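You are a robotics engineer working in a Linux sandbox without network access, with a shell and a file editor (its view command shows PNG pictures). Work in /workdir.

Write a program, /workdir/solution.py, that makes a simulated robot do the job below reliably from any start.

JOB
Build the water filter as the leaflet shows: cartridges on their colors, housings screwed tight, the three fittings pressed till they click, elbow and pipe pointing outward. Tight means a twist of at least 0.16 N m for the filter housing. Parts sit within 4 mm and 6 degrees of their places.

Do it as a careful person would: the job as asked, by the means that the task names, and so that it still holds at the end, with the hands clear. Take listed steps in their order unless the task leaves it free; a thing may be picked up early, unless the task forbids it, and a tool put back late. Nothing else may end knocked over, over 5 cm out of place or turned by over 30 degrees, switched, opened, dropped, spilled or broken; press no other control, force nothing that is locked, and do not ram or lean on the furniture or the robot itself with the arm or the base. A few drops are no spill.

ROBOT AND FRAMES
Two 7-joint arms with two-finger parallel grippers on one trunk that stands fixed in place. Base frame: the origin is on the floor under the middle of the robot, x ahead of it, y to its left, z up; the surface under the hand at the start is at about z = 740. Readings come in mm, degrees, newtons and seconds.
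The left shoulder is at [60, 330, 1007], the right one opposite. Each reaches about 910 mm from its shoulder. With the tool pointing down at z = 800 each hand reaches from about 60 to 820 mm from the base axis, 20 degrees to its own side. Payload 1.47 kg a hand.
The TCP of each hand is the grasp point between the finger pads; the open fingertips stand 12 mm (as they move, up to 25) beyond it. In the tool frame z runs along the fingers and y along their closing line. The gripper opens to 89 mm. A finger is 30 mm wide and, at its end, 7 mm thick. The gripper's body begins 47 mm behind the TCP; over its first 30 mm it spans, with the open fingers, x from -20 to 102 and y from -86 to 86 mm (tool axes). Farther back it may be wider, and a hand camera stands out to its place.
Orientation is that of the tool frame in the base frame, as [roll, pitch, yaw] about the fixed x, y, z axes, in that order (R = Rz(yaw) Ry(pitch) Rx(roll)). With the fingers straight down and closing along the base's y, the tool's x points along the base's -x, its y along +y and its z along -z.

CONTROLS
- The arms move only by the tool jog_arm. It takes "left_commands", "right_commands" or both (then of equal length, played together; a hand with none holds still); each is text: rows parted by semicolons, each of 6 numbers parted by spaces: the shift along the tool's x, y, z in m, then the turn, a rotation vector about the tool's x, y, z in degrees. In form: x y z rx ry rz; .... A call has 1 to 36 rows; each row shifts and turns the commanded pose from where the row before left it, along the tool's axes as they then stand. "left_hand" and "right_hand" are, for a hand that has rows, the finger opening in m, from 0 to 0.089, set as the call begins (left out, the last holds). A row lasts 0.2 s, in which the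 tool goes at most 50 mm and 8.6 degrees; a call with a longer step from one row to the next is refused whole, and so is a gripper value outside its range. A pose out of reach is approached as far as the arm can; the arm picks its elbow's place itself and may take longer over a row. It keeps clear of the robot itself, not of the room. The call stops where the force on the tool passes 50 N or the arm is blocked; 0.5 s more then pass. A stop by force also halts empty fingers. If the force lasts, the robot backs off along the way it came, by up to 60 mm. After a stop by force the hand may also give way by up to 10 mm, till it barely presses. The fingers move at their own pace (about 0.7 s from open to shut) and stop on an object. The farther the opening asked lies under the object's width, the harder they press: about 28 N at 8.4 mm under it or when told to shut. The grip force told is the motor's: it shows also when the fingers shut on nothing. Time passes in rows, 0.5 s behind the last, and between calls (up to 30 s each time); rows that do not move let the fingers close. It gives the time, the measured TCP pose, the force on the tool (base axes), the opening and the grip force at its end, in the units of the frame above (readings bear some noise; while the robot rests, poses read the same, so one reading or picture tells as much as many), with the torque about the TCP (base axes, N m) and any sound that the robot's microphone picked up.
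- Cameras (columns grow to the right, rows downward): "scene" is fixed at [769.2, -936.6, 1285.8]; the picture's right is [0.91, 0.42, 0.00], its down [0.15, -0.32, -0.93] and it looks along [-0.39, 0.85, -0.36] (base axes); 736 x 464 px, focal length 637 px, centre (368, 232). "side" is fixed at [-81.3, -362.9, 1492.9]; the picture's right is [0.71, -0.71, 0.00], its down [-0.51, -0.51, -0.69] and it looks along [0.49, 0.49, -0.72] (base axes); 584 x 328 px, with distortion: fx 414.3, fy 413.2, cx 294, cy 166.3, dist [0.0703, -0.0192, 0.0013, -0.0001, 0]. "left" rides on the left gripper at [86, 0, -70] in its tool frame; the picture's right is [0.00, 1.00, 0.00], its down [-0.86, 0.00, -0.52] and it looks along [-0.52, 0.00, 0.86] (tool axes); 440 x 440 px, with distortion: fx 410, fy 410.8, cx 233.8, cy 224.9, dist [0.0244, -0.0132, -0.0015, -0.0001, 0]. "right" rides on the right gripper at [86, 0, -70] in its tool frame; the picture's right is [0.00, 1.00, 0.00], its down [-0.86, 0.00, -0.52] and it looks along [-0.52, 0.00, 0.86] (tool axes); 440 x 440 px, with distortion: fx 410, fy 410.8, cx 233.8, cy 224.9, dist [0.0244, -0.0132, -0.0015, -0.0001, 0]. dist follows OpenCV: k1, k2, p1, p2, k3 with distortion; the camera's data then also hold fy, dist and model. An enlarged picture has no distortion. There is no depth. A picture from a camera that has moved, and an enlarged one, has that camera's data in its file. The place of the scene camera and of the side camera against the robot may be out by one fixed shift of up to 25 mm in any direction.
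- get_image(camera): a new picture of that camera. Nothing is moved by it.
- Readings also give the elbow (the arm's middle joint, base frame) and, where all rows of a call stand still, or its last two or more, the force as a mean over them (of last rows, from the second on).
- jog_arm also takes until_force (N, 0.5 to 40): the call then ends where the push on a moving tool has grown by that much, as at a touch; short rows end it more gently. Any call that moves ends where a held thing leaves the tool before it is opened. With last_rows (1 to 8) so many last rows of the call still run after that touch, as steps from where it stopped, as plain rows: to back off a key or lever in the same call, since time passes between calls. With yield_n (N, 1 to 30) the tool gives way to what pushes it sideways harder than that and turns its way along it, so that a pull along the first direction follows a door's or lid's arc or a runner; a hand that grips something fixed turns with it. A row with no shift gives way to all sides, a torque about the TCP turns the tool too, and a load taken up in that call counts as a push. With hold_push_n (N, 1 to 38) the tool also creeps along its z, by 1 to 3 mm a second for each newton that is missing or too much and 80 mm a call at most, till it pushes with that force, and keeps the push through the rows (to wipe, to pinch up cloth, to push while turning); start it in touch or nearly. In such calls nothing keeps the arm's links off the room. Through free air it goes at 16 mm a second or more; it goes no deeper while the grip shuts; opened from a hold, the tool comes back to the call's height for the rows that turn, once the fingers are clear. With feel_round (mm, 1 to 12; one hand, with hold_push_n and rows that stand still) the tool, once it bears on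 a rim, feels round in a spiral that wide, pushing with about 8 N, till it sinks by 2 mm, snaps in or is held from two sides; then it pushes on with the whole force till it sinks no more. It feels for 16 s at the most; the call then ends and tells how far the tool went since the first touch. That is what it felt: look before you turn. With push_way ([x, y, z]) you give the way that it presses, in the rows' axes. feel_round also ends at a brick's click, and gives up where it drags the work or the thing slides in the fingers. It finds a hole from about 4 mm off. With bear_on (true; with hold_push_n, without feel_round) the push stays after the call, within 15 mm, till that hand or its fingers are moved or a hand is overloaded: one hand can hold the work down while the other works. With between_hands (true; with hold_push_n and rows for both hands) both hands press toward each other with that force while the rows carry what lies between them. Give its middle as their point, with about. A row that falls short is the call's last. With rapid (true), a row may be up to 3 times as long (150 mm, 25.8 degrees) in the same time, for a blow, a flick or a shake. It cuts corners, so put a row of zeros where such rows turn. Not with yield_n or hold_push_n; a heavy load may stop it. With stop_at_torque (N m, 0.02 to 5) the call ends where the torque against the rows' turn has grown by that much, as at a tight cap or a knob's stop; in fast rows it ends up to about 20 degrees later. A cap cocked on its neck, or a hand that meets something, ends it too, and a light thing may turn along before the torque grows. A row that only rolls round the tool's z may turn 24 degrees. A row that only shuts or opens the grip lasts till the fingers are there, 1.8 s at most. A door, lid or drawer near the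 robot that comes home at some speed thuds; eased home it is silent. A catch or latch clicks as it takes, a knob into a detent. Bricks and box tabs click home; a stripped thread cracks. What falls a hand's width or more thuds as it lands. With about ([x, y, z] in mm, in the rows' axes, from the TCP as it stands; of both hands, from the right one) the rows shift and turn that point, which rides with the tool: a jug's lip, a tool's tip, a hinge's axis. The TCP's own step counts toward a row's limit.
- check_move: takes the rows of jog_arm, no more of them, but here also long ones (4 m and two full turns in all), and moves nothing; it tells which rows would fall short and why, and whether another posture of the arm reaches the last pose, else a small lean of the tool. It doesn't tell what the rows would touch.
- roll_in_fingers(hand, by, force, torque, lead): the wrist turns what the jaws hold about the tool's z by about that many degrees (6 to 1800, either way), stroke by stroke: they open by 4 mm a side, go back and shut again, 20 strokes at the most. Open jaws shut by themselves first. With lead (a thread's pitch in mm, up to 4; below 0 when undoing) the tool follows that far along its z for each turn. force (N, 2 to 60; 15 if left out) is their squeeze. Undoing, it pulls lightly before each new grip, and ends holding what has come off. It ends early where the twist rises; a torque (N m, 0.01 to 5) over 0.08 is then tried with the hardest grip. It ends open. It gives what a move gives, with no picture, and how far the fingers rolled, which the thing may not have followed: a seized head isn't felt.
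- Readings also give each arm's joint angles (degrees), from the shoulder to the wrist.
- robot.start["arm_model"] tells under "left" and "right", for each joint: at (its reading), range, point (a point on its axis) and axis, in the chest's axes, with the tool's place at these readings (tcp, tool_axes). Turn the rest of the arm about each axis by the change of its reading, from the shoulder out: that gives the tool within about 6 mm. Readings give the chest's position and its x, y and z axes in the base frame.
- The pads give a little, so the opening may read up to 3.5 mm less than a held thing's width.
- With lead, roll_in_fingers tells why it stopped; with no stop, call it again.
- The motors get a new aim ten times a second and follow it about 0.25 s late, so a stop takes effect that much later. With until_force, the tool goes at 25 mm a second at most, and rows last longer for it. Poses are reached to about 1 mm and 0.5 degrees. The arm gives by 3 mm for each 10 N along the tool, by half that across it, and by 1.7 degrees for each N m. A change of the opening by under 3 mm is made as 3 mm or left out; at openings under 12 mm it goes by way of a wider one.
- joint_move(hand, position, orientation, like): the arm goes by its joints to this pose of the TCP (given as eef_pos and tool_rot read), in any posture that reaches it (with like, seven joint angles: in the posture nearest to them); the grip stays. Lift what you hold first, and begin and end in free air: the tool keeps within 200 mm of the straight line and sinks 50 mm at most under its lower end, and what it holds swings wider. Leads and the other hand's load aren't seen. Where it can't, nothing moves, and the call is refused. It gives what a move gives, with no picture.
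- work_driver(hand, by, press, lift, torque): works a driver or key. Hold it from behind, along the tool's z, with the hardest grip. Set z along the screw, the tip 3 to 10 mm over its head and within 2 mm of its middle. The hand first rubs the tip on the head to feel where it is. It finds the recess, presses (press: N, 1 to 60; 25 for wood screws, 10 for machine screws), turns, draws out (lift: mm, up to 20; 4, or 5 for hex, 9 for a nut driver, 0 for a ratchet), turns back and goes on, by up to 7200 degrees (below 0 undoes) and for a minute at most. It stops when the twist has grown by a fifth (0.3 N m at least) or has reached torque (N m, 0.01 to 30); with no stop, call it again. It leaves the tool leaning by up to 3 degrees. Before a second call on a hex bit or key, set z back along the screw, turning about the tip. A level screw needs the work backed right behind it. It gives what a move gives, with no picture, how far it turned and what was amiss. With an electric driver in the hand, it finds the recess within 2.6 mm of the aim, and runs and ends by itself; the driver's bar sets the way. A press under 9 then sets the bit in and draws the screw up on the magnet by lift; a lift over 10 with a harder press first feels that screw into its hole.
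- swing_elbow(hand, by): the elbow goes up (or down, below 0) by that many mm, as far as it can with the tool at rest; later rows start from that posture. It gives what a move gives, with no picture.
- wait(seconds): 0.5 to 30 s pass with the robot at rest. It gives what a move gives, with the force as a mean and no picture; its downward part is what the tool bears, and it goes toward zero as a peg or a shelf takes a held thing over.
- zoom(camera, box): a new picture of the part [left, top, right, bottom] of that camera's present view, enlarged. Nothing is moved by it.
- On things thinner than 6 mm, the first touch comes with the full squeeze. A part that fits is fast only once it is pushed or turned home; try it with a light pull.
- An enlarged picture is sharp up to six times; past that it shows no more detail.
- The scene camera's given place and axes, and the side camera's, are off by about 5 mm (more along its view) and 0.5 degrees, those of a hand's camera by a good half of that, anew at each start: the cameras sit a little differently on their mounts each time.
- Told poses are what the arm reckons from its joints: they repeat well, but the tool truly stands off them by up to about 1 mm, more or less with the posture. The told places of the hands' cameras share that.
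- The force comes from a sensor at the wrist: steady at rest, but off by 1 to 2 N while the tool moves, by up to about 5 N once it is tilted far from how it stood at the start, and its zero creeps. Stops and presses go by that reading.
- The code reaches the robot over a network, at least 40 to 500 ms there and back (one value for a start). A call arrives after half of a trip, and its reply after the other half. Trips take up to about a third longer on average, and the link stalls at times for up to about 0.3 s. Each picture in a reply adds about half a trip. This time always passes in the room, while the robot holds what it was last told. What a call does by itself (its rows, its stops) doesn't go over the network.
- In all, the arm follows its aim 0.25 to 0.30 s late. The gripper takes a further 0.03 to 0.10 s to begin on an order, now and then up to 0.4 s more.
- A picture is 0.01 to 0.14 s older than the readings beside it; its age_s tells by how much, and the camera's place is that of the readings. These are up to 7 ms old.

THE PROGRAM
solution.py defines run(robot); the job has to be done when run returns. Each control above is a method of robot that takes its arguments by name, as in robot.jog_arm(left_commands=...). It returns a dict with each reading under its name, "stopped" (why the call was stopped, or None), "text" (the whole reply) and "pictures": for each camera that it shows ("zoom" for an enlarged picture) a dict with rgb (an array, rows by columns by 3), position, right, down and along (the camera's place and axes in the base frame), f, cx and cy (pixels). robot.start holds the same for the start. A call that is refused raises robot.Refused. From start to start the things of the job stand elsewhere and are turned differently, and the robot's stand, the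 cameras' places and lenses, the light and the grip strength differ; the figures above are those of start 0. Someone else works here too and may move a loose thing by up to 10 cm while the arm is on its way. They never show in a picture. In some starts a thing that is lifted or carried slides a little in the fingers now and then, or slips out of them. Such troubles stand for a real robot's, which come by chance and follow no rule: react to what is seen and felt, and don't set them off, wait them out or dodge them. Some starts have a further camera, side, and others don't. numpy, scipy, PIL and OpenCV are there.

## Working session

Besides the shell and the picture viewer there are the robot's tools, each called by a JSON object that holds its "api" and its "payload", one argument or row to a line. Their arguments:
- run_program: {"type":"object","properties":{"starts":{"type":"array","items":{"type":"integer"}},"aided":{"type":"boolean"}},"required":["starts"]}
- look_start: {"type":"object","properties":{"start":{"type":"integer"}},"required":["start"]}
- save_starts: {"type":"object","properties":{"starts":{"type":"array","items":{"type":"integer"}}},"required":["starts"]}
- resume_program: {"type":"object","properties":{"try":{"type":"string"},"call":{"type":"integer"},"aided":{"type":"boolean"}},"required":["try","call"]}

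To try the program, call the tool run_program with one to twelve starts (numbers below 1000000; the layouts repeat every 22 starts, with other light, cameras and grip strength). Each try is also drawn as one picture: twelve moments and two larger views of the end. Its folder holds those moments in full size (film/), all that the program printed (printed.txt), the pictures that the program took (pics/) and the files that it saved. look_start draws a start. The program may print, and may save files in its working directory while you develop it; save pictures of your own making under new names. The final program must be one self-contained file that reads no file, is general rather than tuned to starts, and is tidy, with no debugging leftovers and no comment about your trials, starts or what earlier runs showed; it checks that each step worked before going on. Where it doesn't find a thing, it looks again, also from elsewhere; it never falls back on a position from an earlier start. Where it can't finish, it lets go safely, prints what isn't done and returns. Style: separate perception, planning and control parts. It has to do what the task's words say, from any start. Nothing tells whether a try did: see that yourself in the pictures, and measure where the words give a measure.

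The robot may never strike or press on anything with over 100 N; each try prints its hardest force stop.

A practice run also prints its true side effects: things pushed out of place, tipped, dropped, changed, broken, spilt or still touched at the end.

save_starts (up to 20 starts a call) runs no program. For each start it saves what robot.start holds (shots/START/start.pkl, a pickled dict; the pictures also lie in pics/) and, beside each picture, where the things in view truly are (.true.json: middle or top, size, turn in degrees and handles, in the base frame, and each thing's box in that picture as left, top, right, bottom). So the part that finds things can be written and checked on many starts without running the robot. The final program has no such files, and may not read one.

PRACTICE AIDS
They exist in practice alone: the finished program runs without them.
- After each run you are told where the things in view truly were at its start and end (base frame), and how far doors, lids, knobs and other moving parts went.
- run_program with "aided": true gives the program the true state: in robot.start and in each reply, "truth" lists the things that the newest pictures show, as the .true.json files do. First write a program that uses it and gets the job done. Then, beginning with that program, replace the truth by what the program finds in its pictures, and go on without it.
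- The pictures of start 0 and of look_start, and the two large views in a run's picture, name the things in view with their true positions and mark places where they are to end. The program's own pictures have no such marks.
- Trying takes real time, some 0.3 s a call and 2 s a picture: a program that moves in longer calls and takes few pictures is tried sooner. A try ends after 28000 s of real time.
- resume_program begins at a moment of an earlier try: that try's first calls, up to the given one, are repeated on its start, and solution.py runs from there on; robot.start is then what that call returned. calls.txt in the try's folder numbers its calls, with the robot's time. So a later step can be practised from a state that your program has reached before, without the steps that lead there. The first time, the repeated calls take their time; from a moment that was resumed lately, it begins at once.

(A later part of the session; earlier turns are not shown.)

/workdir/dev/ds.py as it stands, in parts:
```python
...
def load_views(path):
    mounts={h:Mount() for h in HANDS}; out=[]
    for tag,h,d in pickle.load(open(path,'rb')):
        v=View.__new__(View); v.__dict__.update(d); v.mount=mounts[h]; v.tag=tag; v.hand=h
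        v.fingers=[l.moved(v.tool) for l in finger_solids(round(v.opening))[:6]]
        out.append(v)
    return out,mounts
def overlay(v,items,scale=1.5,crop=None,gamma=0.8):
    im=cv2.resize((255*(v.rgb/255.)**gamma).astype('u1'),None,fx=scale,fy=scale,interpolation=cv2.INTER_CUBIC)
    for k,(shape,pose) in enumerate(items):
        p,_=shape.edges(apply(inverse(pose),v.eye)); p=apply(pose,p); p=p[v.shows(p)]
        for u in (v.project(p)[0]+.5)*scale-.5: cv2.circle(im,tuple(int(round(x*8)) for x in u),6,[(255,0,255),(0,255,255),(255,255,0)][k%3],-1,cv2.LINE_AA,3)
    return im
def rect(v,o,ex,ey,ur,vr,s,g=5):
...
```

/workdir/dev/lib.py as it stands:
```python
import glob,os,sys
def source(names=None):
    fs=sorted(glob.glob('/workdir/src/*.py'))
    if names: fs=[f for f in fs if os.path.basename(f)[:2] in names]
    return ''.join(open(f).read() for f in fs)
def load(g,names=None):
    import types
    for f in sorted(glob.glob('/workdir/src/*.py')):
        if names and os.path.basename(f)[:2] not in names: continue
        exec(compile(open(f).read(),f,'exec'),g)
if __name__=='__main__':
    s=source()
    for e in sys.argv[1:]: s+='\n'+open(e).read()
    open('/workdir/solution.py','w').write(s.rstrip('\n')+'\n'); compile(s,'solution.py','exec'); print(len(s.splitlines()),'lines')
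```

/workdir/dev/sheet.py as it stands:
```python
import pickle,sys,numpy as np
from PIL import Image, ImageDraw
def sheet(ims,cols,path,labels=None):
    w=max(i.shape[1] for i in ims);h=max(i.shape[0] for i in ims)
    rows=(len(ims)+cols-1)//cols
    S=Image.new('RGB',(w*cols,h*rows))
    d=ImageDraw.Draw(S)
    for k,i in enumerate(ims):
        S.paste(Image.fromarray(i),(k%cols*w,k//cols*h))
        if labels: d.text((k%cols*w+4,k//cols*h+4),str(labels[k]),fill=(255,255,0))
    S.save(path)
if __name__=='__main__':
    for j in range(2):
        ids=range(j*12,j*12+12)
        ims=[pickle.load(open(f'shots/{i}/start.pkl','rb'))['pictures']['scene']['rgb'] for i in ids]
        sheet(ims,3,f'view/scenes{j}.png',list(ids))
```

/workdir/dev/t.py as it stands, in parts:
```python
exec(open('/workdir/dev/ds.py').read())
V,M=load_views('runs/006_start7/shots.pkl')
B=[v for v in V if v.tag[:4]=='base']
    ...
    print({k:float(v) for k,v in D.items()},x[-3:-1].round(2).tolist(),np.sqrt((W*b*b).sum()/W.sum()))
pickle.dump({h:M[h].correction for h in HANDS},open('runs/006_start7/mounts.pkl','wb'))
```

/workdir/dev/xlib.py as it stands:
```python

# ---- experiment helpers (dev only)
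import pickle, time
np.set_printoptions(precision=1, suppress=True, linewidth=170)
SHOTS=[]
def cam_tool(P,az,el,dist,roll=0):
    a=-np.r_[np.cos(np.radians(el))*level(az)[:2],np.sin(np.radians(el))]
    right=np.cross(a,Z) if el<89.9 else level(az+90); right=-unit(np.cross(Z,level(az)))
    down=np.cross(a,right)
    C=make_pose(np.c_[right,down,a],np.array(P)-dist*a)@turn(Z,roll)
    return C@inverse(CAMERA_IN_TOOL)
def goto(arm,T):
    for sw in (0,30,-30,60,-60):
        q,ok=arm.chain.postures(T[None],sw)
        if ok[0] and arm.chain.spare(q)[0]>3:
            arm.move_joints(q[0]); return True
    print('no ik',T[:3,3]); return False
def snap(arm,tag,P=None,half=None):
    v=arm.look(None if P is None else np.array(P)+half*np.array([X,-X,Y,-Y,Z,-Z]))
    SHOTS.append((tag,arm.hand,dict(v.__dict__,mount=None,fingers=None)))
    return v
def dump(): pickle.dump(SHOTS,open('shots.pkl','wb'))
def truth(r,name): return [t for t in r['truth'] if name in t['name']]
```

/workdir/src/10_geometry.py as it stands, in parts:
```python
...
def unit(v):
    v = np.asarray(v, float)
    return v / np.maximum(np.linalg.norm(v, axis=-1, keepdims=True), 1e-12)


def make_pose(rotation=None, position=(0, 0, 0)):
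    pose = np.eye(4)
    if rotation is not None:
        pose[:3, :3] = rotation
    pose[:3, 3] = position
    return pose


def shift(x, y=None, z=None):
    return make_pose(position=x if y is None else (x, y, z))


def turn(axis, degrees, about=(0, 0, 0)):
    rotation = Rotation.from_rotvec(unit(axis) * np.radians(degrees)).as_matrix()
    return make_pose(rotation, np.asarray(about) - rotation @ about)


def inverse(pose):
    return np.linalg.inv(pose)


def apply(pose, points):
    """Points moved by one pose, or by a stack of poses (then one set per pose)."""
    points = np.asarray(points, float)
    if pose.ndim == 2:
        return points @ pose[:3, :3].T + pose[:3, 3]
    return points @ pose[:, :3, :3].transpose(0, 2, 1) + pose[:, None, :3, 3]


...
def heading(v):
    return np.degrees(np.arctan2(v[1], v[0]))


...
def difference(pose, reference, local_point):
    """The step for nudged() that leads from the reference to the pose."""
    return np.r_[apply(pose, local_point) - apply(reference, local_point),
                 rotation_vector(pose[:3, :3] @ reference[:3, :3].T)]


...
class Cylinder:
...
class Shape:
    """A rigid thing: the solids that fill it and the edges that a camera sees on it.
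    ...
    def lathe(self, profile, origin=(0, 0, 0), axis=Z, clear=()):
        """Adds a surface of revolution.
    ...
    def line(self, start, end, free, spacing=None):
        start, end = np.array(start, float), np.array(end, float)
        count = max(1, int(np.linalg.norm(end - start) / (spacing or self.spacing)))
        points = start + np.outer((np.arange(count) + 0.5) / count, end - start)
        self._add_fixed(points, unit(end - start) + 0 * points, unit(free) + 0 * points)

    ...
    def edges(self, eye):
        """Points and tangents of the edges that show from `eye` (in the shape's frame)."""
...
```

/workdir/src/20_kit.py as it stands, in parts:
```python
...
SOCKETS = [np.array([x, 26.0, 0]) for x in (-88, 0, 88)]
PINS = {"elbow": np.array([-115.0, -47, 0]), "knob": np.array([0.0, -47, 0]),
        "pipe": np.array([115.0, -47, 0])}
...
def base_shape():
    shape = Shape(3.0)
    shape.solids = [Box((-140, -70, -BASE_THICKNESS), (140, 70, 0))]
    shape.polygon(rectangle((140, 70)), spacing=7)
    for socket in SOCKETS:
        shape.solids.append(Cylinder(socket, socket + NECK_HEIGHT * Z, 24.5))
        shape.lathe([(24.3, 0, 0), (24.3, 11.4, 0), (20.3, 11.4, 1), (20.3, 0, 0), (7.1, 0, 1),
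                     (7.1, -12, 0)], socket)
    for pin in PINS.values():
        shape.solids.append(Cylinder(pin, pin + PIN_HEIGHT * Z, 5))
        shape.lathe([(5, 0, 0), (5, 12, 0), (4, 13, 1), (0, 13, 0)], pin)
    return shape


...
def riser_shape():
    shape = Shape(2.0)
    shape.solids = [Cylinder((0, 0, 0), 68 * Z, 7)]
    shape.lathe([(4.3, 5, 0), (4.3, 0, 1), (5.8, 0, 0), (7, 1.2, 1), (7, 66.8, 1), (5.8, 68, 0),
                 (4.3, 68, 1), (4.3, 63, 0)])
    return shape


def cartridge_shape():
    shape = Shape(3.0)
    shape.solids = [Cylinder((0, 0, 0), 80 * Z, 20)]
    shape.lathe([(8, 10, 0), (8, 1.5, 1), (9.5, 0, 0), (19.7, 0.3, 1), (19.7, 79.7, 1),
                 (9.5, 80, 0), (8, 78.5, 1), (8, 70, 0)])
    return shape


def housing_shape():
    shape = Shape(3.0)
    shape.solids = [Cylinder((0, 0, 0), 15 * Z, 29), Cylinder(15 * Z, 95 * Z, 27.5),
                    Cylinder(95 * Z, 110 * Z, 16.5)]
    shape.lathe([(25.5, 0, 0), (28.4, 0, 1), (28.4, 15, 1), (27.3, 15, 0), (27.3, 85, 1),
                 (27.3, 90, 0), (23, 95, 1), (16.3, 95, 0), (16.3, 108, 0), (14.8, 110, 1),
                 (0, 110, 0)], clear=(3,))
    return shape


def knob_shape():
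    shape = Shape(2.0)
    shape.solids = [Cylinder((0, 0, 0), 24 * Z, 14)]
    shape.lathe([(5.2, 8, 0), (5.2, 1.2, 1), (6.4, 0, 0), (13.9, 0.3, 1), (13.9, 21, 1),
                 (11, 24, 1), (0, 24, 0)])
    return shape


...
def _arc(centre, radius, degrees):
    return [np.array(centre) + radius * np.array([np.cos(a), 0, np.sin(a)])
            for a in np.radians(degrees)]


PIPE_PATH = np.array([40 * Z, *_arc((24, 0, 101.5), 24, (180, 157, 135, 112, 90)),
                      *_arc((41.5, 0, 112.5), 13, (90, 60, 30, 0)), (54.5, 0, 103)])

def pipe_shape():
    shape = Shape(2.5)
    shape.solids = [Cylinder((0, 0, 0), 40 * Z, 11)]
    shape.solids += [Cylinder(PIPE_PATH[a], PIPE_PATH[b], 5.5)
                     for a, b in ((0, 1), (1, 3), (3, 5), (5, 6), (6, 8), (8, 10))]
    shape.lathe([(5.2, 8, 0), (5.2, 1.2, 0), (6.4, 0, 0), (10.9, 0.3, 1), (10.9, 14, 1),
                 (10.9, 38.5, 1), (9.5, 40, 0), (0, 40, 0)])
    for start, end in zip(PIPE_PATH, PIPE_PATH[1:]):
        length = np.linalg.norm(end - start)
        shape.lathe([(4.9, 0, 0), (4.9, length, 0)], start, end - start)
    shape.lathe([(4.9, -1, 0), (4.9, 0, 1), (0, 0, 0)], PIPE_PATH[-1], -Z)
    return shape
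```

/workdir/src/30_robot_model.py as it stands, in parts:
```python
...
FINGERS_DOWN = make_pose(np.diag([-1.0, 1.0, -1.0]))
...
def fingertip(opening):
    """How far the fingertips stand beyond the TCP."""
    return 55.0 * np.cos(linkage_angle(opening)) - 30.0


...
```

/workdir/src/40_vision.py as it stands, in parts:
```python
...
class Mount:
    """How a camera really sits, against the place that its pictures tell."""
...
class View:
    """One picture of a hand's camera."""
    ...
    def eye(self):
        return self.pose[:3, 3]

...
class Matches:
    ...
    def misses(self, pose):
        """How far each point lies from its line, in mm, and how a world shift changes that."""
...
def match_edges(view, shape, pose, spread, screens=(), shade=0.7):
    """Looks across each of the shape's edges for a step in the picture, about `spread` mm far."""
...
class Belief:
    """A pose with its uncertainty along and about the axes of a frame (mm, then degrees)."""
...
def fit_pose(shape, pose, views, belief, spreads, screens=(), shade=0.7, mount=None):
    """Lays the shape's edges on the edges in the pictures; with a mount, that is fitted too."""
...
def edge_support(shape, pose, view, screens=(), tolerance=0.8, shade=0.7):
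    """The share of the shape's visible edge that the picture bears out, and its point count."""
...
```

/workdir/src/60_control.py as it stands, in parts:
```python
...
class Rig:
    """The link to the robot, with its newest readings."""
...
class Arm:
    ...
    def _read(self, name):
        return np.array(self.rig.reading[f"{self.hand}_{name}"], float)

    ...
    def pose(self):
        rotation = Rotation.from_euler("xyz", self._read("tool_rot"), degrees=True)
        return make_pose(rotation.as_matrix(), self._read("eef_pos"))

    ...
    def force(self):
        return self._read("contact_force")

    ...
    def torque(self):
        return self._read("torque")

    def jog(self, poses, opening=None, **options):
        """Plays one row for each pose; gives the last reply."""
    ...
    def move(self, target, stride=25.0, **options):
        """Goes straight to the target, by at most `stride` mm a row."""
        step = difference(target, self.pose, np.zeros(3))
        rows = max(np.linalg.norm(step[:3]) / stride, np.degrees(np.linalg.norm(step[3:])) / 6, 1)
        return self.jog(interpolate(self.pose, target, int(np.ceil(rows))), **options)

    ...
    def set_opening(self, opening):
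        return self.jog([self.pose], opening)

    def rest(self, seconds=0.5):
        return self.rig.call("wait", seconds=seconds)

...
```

View /workdir/view/a.png

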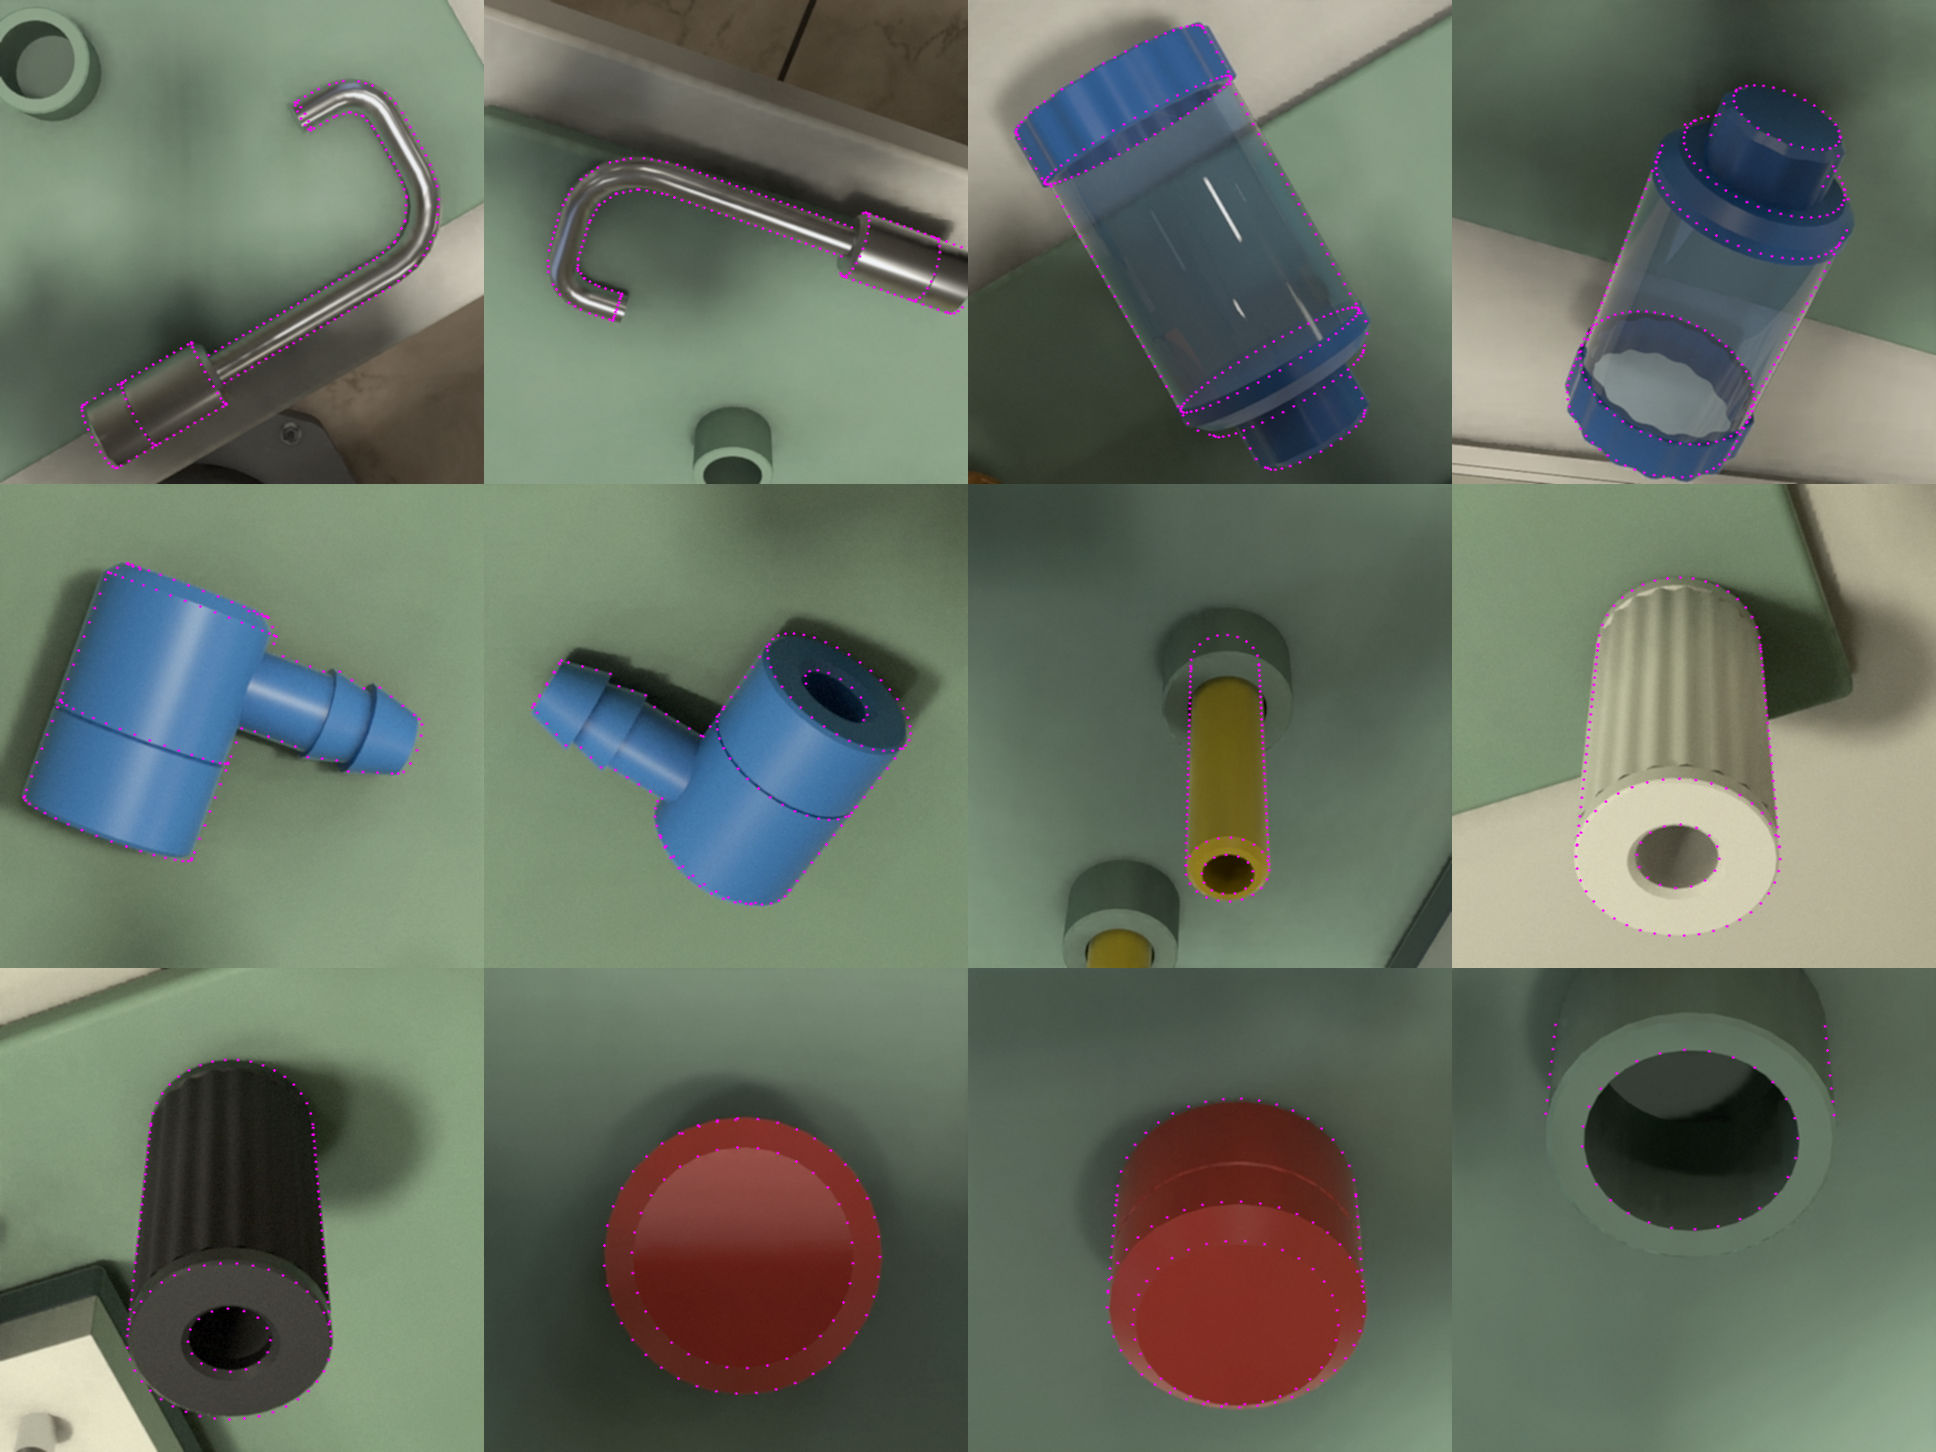

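```bash
cd /workdir; cat > dev/t2.py <<'E'
exec(open('/workdir/dev/ds.py').read())
V,M=load_views('runs/006_start7/shots.pkl')
for h,c in pickle.load(open('runs/006_start7/mounts.pkl','rb')).items(): M[h].correction=c
g=lambda t:[v for v in V if v.tag==t]
def fr(z,x,p): z=unit(z); x=unit(x-z*(x@z)); return make_pose(np.c_[x,np.cross(z,x),z],p)
def regress(build,D,T,views,sig):
    for it in range(10):
        S=build(D); T=fit_pose(S,T,views,Belief(T,sig),(2,1,.6) if it==0 else (1,.6))
        keys=list(D); A=[];b=[];W=[]
        for v in views:
            m=match_edges(v,S,T,1.5 if it<4 else .7); miss,slope,pts=m.misses(T); sl=slope@T[:3,:3]; cols=[]
            for k in keys:
                p2,_=build(dict(D,**{k:D[k]+0.01})).edges(apply(inverse(T),v.eye))
                j=np.linalg.norm(m.points[:,None]-p2[None],axis=2).argmin(1); mv=p2[j]-m.points
                mv[np.linalg.norm(mv,axis=1)>0.03]=0; cols.append((mv*sl).sum(1)/0.01)
            A.append(np.c_[np.array(cols).T,sl[:,2]]); b.append(miss); W.append(m.strength/(1+(miss/.7)**2))
        A=np.vstack(A);b=np.hstack(b);W=np.hstack(W)
        x=np.linalg.solve(A.T@(A*W[:,None])+np.eye(A.shape[1]),A.T@(b*W))
        for k,e in zip(keys,x): D[k]=float(round(D[k]+e,2))
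    print(D,T[:3,3],T[:3,2].round(3).tolist(),[np.round(edge_support(S,T,v),2).tolist() for v in views]); return S,T
def hs(D):
    s=Shape(3.0); s.solids=housing_shape().solids
    s.lathe([(25.5, 0, 0), (D['r0'], 0, 1), (D['r0'], D['z1'], 1), (D['r1'], D['z1'], 0), (D['r1'], D['z2'], 1),
                 (D['r1'], D['z3'], 1), (D['r2'], D['z4'], 1), (D['r3'], D['z4'], 0), (D['r3'], 108, 0), (D['r4'], 110, 1),(0, 110, 0)], clear=(3,)); return s
S,T=regress(hs,dict(r0=28.4,z1=15,r1=27.3,z2=86,z3=91,r2=22,z4=96,r3=16.3,r4=14.8),fr(-X,Y,[672,-16.5,779.8]),g('housing'),(2,2,.05,.2,.1,2))
ims=[overlay(v,[(S,T)],1.4) for v in g('housing')]
def ps(D):
    s=Shape(2.5); s.solids=pipe_shape().solids
    P=np.array([40 * Z, *_arc((D['R'], 0, D['H']-D['R']), D['R'], (180, 157, 135, 112, 90)),*_arc((D['W']-D['r'], 0, D['H']-D['r']), D['r'], (90, 60, 30, 0)), (D['W'], 0, D['E'])])
    s.lathe([(5.2, 8, 0), (5.2, 1.2, 0), (6.4, 0, 0), (D['rs'], 0.3, 1), (D['rs'], D['z1'], 1),(D['rs'], D['z2'], 1), (9.5, 40, 0), (0, 40, 0)])
    for a,b in zip(P,P[1:]): s.lathe([(D['t'],0,0),(D['t'],np.linalg.norm(b-a),0)],a,b-a)
    s.lathe([(4.9, -1, 0), (4.9, 0, 1), (0, 0, 0)], P[-1], -Z); return s
S,T=regress(ps,dict(R=24,H=125.5,W=54.5,r=13,E=102,rs=10.9,z1=14,z2=38.5,t=4.9),fr(-Y-.065*Z,X,[313,-199,764]),g('pipe'),(2,2,2,2,2,2))
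ims+=[overlay(v,[(S,T)],1.4) for v in g('pipe')]
sheet(ims,3,'view/a.png')
E
python3 dev/t2.py
```

```text
{'r0': 27.99, 'z1': 15.81, 'r1': 27.9, 'z2': 88.65, 'z3': 91.35, 'r2': 18.77, 'z4': 94.12, 'r3': 17.01, 'r4': 14.62} [672.6 -17.2 779.7] [-1.0, 0.013, 0.002] [[0.72, 274.0], [0.63, 289.0], [0.71, 268.0]]
{'R': 21.69, 'H': 124.21, 'W': 55.36, 'r': 12.26, 'E': 99.17, 'rs': 10.86, 'z1': 13.14, 'z2': 37.4, 't': 4.69} [ 313.1 -200.5  764.2] [-0.012, -0.998, -0.067] [[0.64, 210.0], [0.74, 199.0], [0.8, 208.0]]
```

View /workdir/view/a.png

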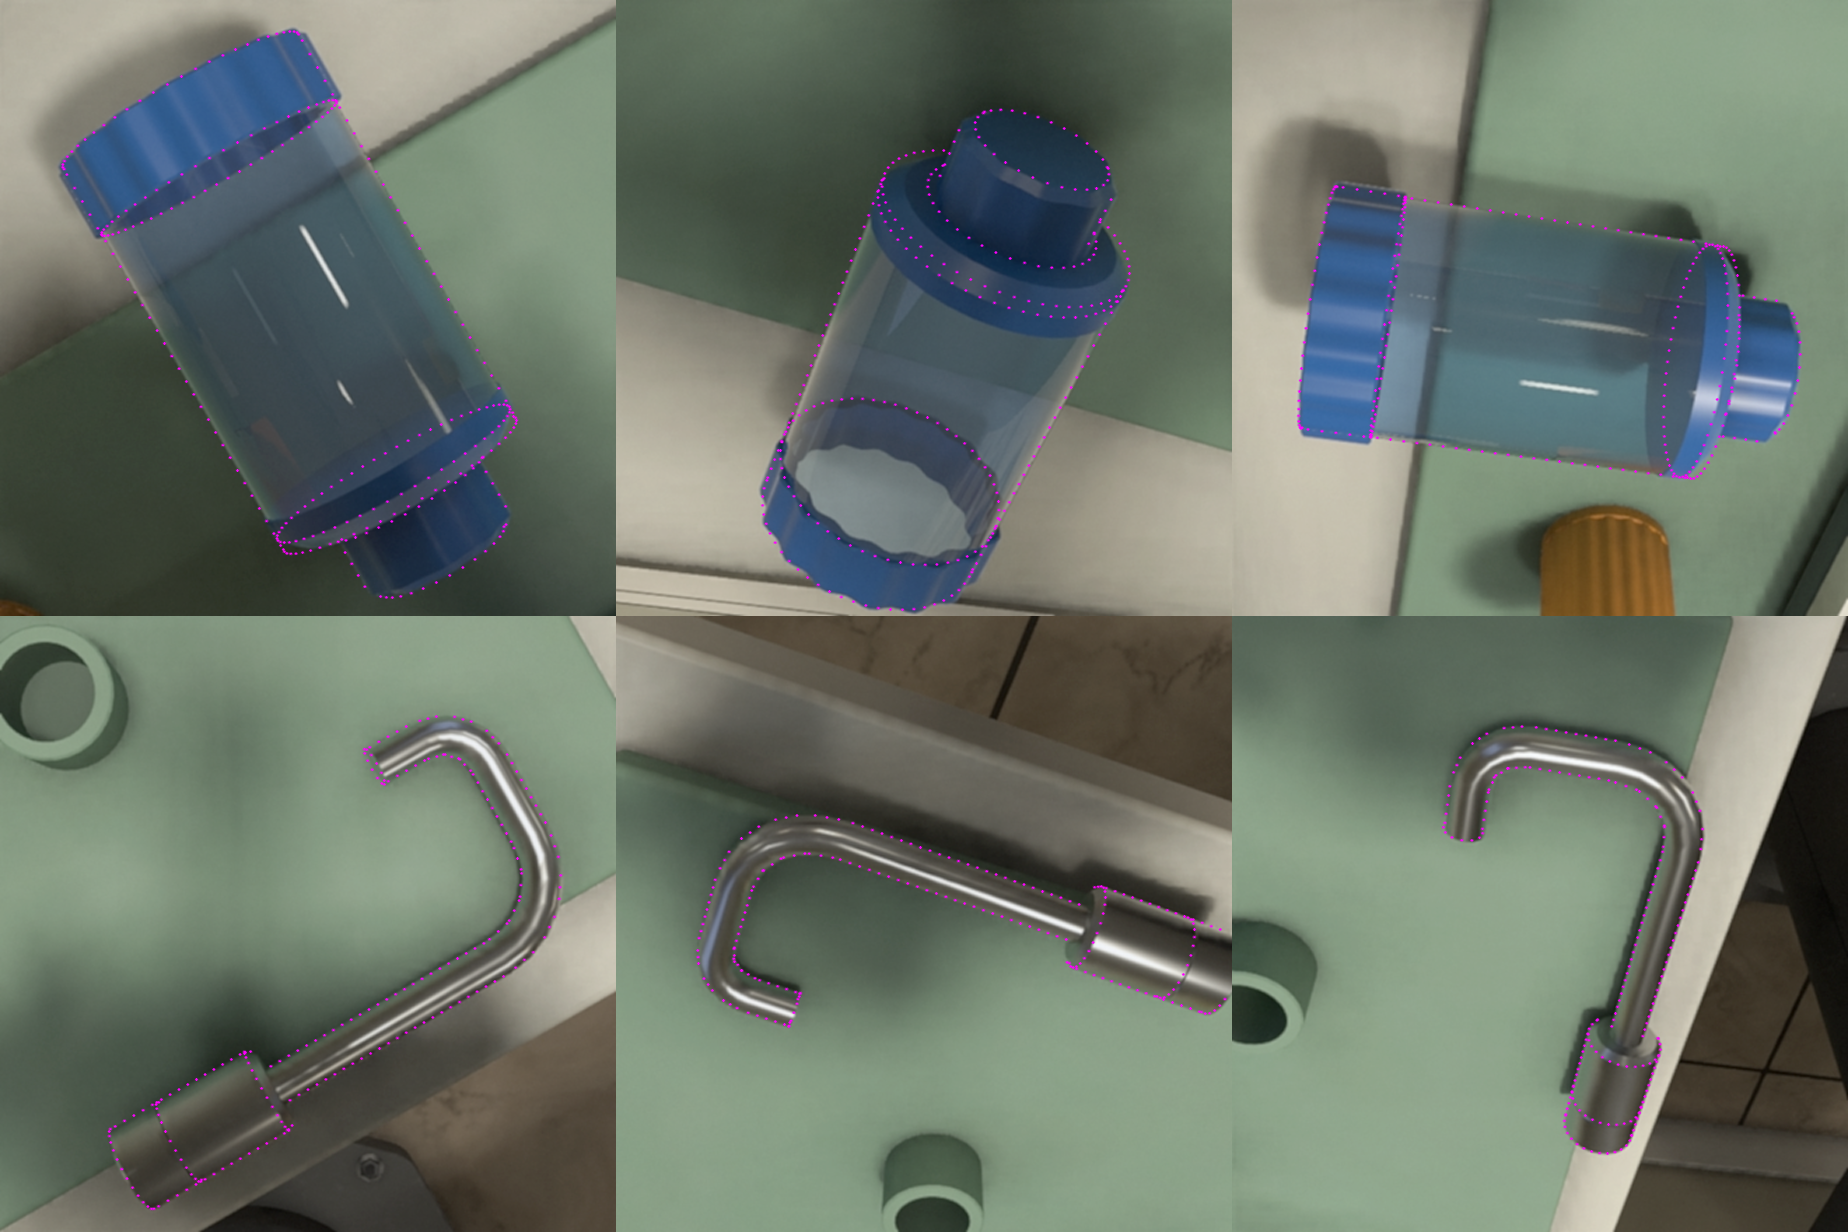

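```bash
cd /workdir; sed -i "s/dict(r0=28.4,z1=15,r1=27.3,z2=86,z3=91,r2=22,z4=96,r3=16.3,r4=14.8)/dict(r0=28.4,z1=16,r1=27.7,z2=84,z3=89,r2=24,z4=93,r3=17,r4=14.8)/; s/1.5 if it<4 else .7/.8/" dev/t2.py; python3 dev/t2.py
python3 - <<'E'
s=open('/workdir/src/20_kit.py').read()
a=s.index('    shape.solids = [Cylinder((0, 0, 0), 15 * Z, 29)'); b=s.index('    return shape',a)
s=s[:a]+'''    shape.solids = [Cylinder((0, 0, 0), 16 * Z, 29), Cylinder(16 * Z, 93 * Z, 28),
                    Cylinder(93 * Z, 110 * Z, 17)]
    shape.lathe([(25.5, 0, 0), (28.3, 0, 1), (28.3, 16, 1), (27.7, 16, 0), (27.7, 84, 1),
                 (27.7, 89, 1), (24, 93, 1), (16.9, 93, 0), (16.9, 108, 0), (14.7, 110, 1),
                 (0, 110, 0)], clear=(3,))
'''+s[b:]
s=s.replace("_arc((24, 0, 101.5), 24,","_arc((22, 0, 103), 22,").replace("_arc((41.5, 0, 112.5), 13, (90, 60, 30, 0)), (54.5, 0, 103)","_arc((43, 0, 113), 12, (90, 60, 30, 0)), (55, 0, 100)").replace("(10.9, 38.5, 1)","(10.9, 38.2, 1)").replace("4.9,","4.8,")
open('/workdir/src/20_kit.py','w').write(s)
E
cat > dev/x_phys.py <<'E'
def tool_at(P,yaw): return shift(P)@turn(Z,yaw)@FINGERS_DOWN
def st(arm,tag,r=None):
    extra=''
    if r:
        extra={k:v for k,v in r.items() if not k.startswith(('left','right','chest','text','pictures','truth','time')) and v is not None}
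    print(f"{tag}: t={arm.rig.reading['time_s']} p={arm.pose[:3,3]} F={arm.force} M={arm.torque.round(2).tolist()} o={arm.opening} g={arm._read('gripper_force')}",extra)
def calib(arm,B,T):
    vs=[]
    for az,el in ((0,60),(100,75),(200,60),(290,75)):
        if goto(arm,cam_tool(B,az,el,300)): arm.rest(); vs.append(snap(arm,'base'))
    T=fit_pose(base_shape(),T,vs,Belief(T,(50,50,50,0.2,0.2,20)),(5,3,2,1,.6,.4),mount=arm.mount)
    d=difference(arm.mount.correction,np.eye(4),np.zeros(3)); print('cal',T[:3,3],heading(T[:3,0]),d[:3],np.degrees(d[3:]).round(2).tolist())
    return T
def pick(arm,S,P,w,height,yaw=180,pre=None):
    T=shift(P); top=P[2]+height
    G=tool_at(np.array(P)+Z*(height+fingertip(w)),yaw)
    goto(arm,shift(0,0,130)@G); arm.move(shift(0,0,60)@G,opening=pre or w+20); arm.rest()
    v=snap(arm,'pre'); T=fit_pose(S,T,[v],Belief(T,(3,3,.5,.2,.2,1)),(2,1,.5)); print('seen',T[:3,3])
    G=tool_at(T[:3,3]+Z*(height+fingertip(w)),yaw)
    arm.move(shift(0,0,25)@G); arm.move(G,stride=5,until_force=5); st(arm,'at',arm.set_opening(0))
    H=inverse(arm.pose)@T
    arm.move(shift(0,0,130)@G); arm.rest(); st(arm,'lifted'); v=snap(arm,'hand')
    T2=fit_pose(S,arm.pose@H,[v],Belief(arm.pose@H,(2,2,2,2,2,2)),(2,1,.5)); H2=inverse(arm.pose)@T2
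    print('inhand',H[:3,3],H2[:3,3],H2[:3,2].round(3).tolist(),edge_support(S,T2,v))
    return H2
def over(arm,T,place,H,clear,yaw=180):
    G=tool_at(apply(T,place),yaw)@shift(-H[:3,3])
    goto(arm,shift(0,0,clear+70)@G); arm.move(shift(0,0,clear)@G); arm.rest(); v=snap(arm,'over')
    T=fit_pose(base_shape(),T,[v],Belief(T,(2,2,.5,.1,.1,.3)),(1.5,1,.5)); print('base',T[:3,3])
    return tool_at(apply(T,place),yaw)@shift(-H[:3,3])
def probe(arm,G,z0,z1,dz,limit):
    arm.move(shift(0,0,z0)@G)
    for z in np.arange(z0-dz,z1-.01,-dz):
        r=arm.move(shift(0,0,z)@G); ex={k:v for k,v in r.items() if not k.startswith(('left','right','chest','text','pictures','truth','time')) and v is not None}
        print('  aim',z,'got',(arm.pose[:3,3]-G[:3,3]),arm.force,ex or '')
        if arm.force[2]>limit: break
def run(robot):
    rig=Rig(robot); L,R=rig.arms['left'],rig.arms['right']
    goto(L,shift(300,480,1080)@turn(Z,120)@FINGERS_DOWN)
    B=np.array([448,59,790.]); T=calib(R,B,shift(448,59,784)@turn(Z,-90))
    H=pick(R,riser_shape(),[448,-146,752],14,48)
    G=over(R,T,SOCKETS[2],H,30)
    probe(R,G,4,-24,2,12)
    st(R,'zero row',R.jog([R.pose]*2)); st(R,'zero row',R.jog([R.pose]*2))
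    R.set_opening(35); R.move(shift(0,0,130)@G)
    H=pick(R,cartridge_shape(),[582,90,752],40,50)
    G=over(R,T,SOCKETS[2],H,75)
    R.move(shift(0,0,60)@G); r=R.move(shift(0,0,-5)@G,stride=5,until_force=8); st(R,'cart',r); print(R.pose[:3,3]-G[:3,3]); print(r['text'][-300:])
    R.set_opening(60); R.move(shift(0,0,130)@G)
    H=pick(R,knob_shape(),[591,-296,752],28,7)
    G=over(R,T,PINS['knob'],H,35,yaw=0)
    probe(R,G,16,-12,1.5,38)
    R.move(shift(0,0,6)@R.pose,stride=1); st(R,'pull')
    R.set_opening(50); R.move(shift(0,0,130)@G); snap(R,'end')
    dump()
E
python3 dev/lib.py dev/xlib.py dev/x_phys.py
```

```text
{'r0': 28.01, 'z1': 15.8, 'r1': 27.94, 'z2': 83.66, 'z3': 88.7, 'r2': 23.78, 'z4': 92.88, 'r3': 16.98, 'r4': 14.67} [672.6 -17.1 779.6] [-1.0, 0.013, 0.003] [[0.78, 284.0], [0.77, 297.0], [0.78, 282.0]]
{'R': 21.7, 'H': 124.23, 'W': 55.32, 'r': 12.22, 'E': 99.17, 'rs': 10.86, 'z1': 13.15, 'z2': 37.4, 't': 4.68} [ 313.1 -200.5  764.2] [-0.013, -0.998, -0.067] [[0.65, 210.0], [0.73, 199.0], [0.8, 208.0]]
881 lines
```

{"api": "run_program", "payload": {
  "starts": [7]
}}

```text
start 7: the program ran to its end; ended at 139 s after 99 calls; force stops 0; side effects: wj fl knob is still touched; picture: runs/007_start7/film.png
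truly, at the start (base frame, mm): water filter base middle [448.0, 59.0, 774.0], turned -90.0 degrees; riser tube middle [588.0, -146.0, 786.0], turned -90.0 degrees; white sediment cartridge middle [614.0, 442.0, 792.0], turned 28.0 degrees; riser tube middle [518.0, -146.0, 786.0], turned -90.0 degrees; black carbon cartridge middle [354.0, 244.0, 792.0], turned 46.0 degrees; riser tube middle [448.0, -146.0, 786.0], turned -90.0 degrees; orange mineral cartridge middle [582.0, 90.0, 792.0], turned 27.0 degrees; filter housing middle [613.0, 191.0, 780.0], turned 116.0 degrees; filter housing middle [312.0, 134.0, 780.0], turned 114.0 degrees; filter housing middle [617.0, -16.0, 780.0], turned -90.0 degrees; inlet elbow middle [415.0, 391.0, 762.0], turned 40.0 degrees; red flow knob middle [591.0, -296.0, 764.0], turned 84.0 degrees; outlet pipe middle [337.0, -265.0, 761.0], turned 0.0 degrees; green kit board middle [478.0, 59.0, 757.0], turned -90.0 degrees
truly, at the end (base frame, mm): water filter base middle [445.0, 56.0, 774.0], turned -88.0 degrees; riser tube middle [588.0, -146.0, 786.0], turned -90.0 degrees; white sediment cartridge middle [614.0, 442.0, 792.0], turned 28.0 degrees; riser tube middle [518.0, -146.0, 786.0], turned -90.0 degrees; black carbon cartridge middle [354.0, 244.0, 792.0], turned 46.0 degrees; riser tube middle [473.0, -32.0, 802.0], turned -88.0 degrees; orange mineral cartridge middle [474.0, -32.0, 824.0], turned 28.0 degrees; filter housing middle [613.0, 191.0, 780.0], turned 116.0 degrees; filter housing middle [312.0, 134.0, 780.0], turned 114.0 degrees; filter housing middle [618.0, -16.0, 781.0], turned -90.0 degrees; inlet elbow middle [415.0, 391.0, 762.0], turned 40.0 degrees; red flow knob middle [398.0, 54.0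, 796.0], turned -100.0 degrees; outlet pipe middle [337.0, -265.0, 761.0], turned 0.0 degrees; green kit board middle [478.0, 59.0, 757.0], turned -90.0 degrees; water filter leaflet middle [830.0, 13.0, 873.0], turned -80.0 degrees
0.01] o=13.9 g=28.0 {}
zero row: t=61.6 p=[474.6 -28.5 840.5] F=[-5.1 -3.  18.3] M=[-0.15, 0.14, -0.02] o=13.9 g=28.3 {}
seen [582.4  90.1 751.9]
at: t=75.8 p=[582.2  90.5 825.7] F=[-0.2  0.   0.2] M=[-0.01, -0.03, 0.01] o=39.3 g=27.5 {}
lifted: t=79.3 p=[582.1  89.8 955.9] F=[-0.2 -0.2 -0.9] M=[0.03, -0.03, 0.01] o=39.3 g=27.5 
inhand [ 0.3  0.2 73.8] [-0.9  0.3 74.9] [0.003, -0.001, -1.0] (0.887404164955711, 114)
base [448.   58.7 782.3]
cart: t=90.1 p=[474.8 -29.6 857.5] F=[-0.3 -0.1  0.7] M=[-0.02, -0.02, 0.01] o=39.3 g=27.5 {'stopped': "stopped in row 14 (right hand): the force on the tool changed by as much as was asked; the commanded pose now lies on the row's line, as far along as the tool got", 'stopped in row 14 (right hand)': "the force on the tool changed by as much as was asked; the commanded pose now lies on the row's line, as far along as the tool got"}
[-0.2 -0.6  0.3]
bout the tool's z of: [140.0, -220.0]
chest position: [-0.0, 0.0, 1006.9]
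chest axes: [[1.0, 0.0, 0.0], [0.0, 1.0, 0.0], [0.0, 0.0, 1.0]]
stopped in row 14 (right hand): the force on the tool changed by as much as was asked; the commanded pose now lies on the row's line, as far along as the tool got
seen [ 591.  -296.2  751.9]
at: t=103.4 p=[ 591.  -295.4  784.1] F=[-1.5  0.1  2.6] M=[-0.06, -0.02, 0.0] o=27.5 g=27.7 {}
lifted: t=106.7 p=[ 590.  -296.5  913. ] F=[-0.2 -0.3  0. ] M=[0.04, -0.03, 0.0] o=27.5 g=27.5 
inhand [-0.1  0.8 32.2] [-1.8  0.3 34.3] [-0.001, -0.002, -1.0] (0.8960744516548098, 108)
base [448.9  58.  782.3]
  aim 14.5 got [-0.1 -0.3 13.5] [-0.5  0.2  0. ] 
  aim 13.0 got [ 0.  -0.3 13.5] [-0.4  0.2  0.3] 
  aim 11.5 got [ 0.3  1.  11.3] [-0.1  0.2  0. ] 
  aim 10.0 got [ 0.2  0.7 11.3] [0.1 1.8 1.5] 
  aim 8.5 got [ 0.1  0.6 11.1] [-0.1  1.9  5.9] 
  aim 7.0 got [1.5 1.3 6.3] [3.7 7.2 2.1] 
  aim 5.5 got [1.3 1.2 5.8] [4.4 7.3 2.3] 
  aim 4.0 got [1.2 0.8 5.7] [7.1 9.6 2.9] 
  aim 2.5 got [1.2 1.1 4.3] [ 8.  10.5  4.7] 
  aim 1.0 got [1.1 1.  3.3] [ 9.  12.5  5.6] 
  aim -0.5 got [0.3 0.9 0.7] [10.  13.3  6.8] 
  aim -2.0 got [0.4 0.8 0.6] [10.6 13.4 10.2] 
  aim -3.5 got [0.6 0.8 0.3] [ 8.7 11.9 16.7] 
  aim -5.0 got [ 0.5  1.1 -1.2] [ 7.7 11.9 22.8] {'heard': 'snap'}
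  aim -6.5 got [-0.6  1.2 -6.3] [ 7.2 12.3 22.8] 
  aim -8.0 got [-0.6  1.1 -6.3] [ 6.5 13.7 24.2] 
  aim -9.5 got [-0.9  0.9 -6.7] [ 4.  14.  28.4] 
  aim -11.0 got [-1.   0.9 -7.1] [-0.3 10.8 37.3] 
pull: t=135.5 p=[399.1  58.5 809.5] F=[ 3.9 15.9 25.9] M=[0.17, -0.3, 0.03] o=27.5 g=28.4
```

```bash
cd /workdir; d=$(ls -d runs/* | tail -1); head -n 42 $d/printed.txt
```

```text
cal [448.5  58.5 782.4] -89.94249882097371 [-1.6 -3.8 -1. ] [0.02, -0.04, 0.07]
seen [ 448.2 -146.1  752. ]
at: t=37.0 p=[ 448.2 -146.1  824.4] F=[-0.1 -0.1  0.1] M=[0.0, -0.01, 0.0] o=13.9 g=27.7 {}
lifted: t=40.4 p=[ 448.4 -146.1  955.5] F=[-0.1 -0.1  0.4] M=[0.01, -0.02, 0.0] o=13.9 g=28.0 
inhand [ 0.1 -0.2 72.4] [-0.1  0.1 72.3] [-0.008, 0.004, -1.0] (0.7409008509198493, 99)
base [447.6  58.7 782.3]
  aim 2.0 got [-0.6  0.4  2.2] [-0.3 -0.1  0.2] 
  aim 0.0 got [ 0.2 -0.2 -0.4] [-0.5  0.1  0.1] 
  aim -2.0 got [ 0.1 -0.1 -1.6] [-0.5  0.   0. ] 
  aim -4.0 got [ 0.1  0.2 -4.4] [ 0.2  0.  -0.1] 
  aim -6.0 got [-0.1  0.2 -5.6] [0. 0. 0.] 
  aim -8.0 got [ 0.1  0.2 -8.8] [-0.4  0.2  0. ] 
  aim -10.0 got [ 0.   0.1 -9.7] [-0.2 -0.3  0. ] 
  aim -12.0 got [ -0.1   0.1 -11.9] [-0.5  0.6  0.2] 
  aim -14.0 got [  0.1   0.  -14.1] [-0.3  0.3  0.2] 
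  aim -16.0 got [  0.3   0.1 -14.1] [-1.3 -0.8  4.1] 
  aim -18.0 got [  0.9   0.4 -14.2] [-3.4 -0.7 10.5] 
  aim -20.0 got [  0.8   0.6 -14.2] [-5.3 -3.1 18.5] 
zero row: t=60.4 p=[474.6 -28.6 840.5] F=[-5.1 -3.1 18.4] M=[-0.16, 0.15, -0.01] o=13.9 g=28.0 {}
zero row: t=61.6 p=[474.6 -28.5 840.5] F=[-5.1 -3.  18.3] M=[-0.15, 0.14, -0.02] o=13.9 g=28.3 {}
seen [582.4  90.1 751.9]
at: t=75.8 p=[582.2  90.5 825.7] F=[-0.2  0.   0.2] M=[-0.01, -0.03, 0.01] o=39.3 g=27.5 {}
lifted: t=79.3 p=[582.1  89.8 955.9] F=[-0.2 -0.2 -0.9] M=[0.03, -0.03, 0.01] o=39.3 g=27.5 
inhand [ 0.3  0.2 73.8] [-0.9  0.3 74.9] [0.003, -0.001, -1.0] (0.887404164955711, 114)
base [448.   58.7 782.3]
cart: t=90.1 p=[474.8 -29.6 857.5] F=[-0.3 -0.1  0.7] M=[-0.02, -0.02, 0.01] o=39.3 g=27.5 {'stopped': "stopped in row 14 (right hand): the force on the tool changed by as much as was asked; the commanded pose now lies on the row's line, as far along as the tool got", 'stopped in row 14 (right hand)': "the force on the tool changed by as much as was asked; the commanded pose now lies on the row's line, as far along as the tool got"}
[-0.2 -0.6  0.3]
bout the tool's z of: [140.0, -220.0]
chest position: [-0.0, 0.0, 1006.9]
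chest axes: [[1.0, 0.0, 0.0], [0.0, 1.0, 0.0], [0.0, 0.0, 1.0]]
stopped in row 14 (right hand): the force on the tool changed by as much as was asked; the commanded pose now lies on the row's line, as far along as the tool got
seen [ 591.  -296.2  751.9]
at: t=103.4 p=[ 591.  -295.4  784.1] F=[-1.5  0.1  2.6] M=[-0.06, -0.02, 0.0] o=27.5 g=27.7 {}
lifted: t=106.7 p=[ 590.  -296.5  913. ] F=[-0.2 -0.3  0. ] M=[0.04, -0.03, 0.0] o=27.5 g=27.5 
inhand [-0.1  0.8 32.2] [-1.8  0.3 34.3] [-0.001, -0.002, -1.0] (0.8960744516548098, 108)
base [448.9  58.  782.3]
  aim 14.5 got [-0.1 -0.3 13.5] [-0.5  0.2  0. ] 
  aim 13.0 got [ 0.  -0.3 13.5] [-0.4  0.2  0.3] 
  aim 11.5 got [ 0.3  1.  11.3] [-0.1  0.2  0. ] 
  aim 10.0 got [ 0.2  0.7 11.3] [0.1 1.8 1.5] 
  aim 8.5 got [ 0.1  0.6 11.1] [-0.1  1.9  5.9] 
  aim 7.0 got [1.5 1.3 6.3] [3.7 7.2 2.1] 
```

```bash
cd /workdir
cat > dev/t.py <<'E'
exec(open('/workdir/dev/ds.py').read())
ims=[]
for i in (4,20,13,17,1,9):
    s=pickle.load(open(f'shots/{i}/start.pkl','rb')); v=View(s['pictures']['scene'],Mount(),np.eye(4),89)
    ims.append(rect(v,[0,0,740],X,-Y,(-100,1500),(-1300,900),0.4,100)) 
    im=ims[-1]
    for a in range(0,1500,200): cv2.putText(im,str(a),(int((a+100)*.4)-10,28),0,0.4,(255,0,0)); cv2.line(im,(int((a+100)*.4),0),(int((a+100)*.4),880),(255,0,0),1)
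    for a in range(-1200,900,200): cv2.putText(im,str(-a),(30,int((a+1300)*.4)),0,0.4,(255,0,0)); cv2.line(im,(0,int((a+1300)*.4)),(640,int((a+1300)*.4)),(255,0,0),1)
sheet(ims,3,'view/a.png')
E
python3 dev/t.py
```

```text
(no output)
```

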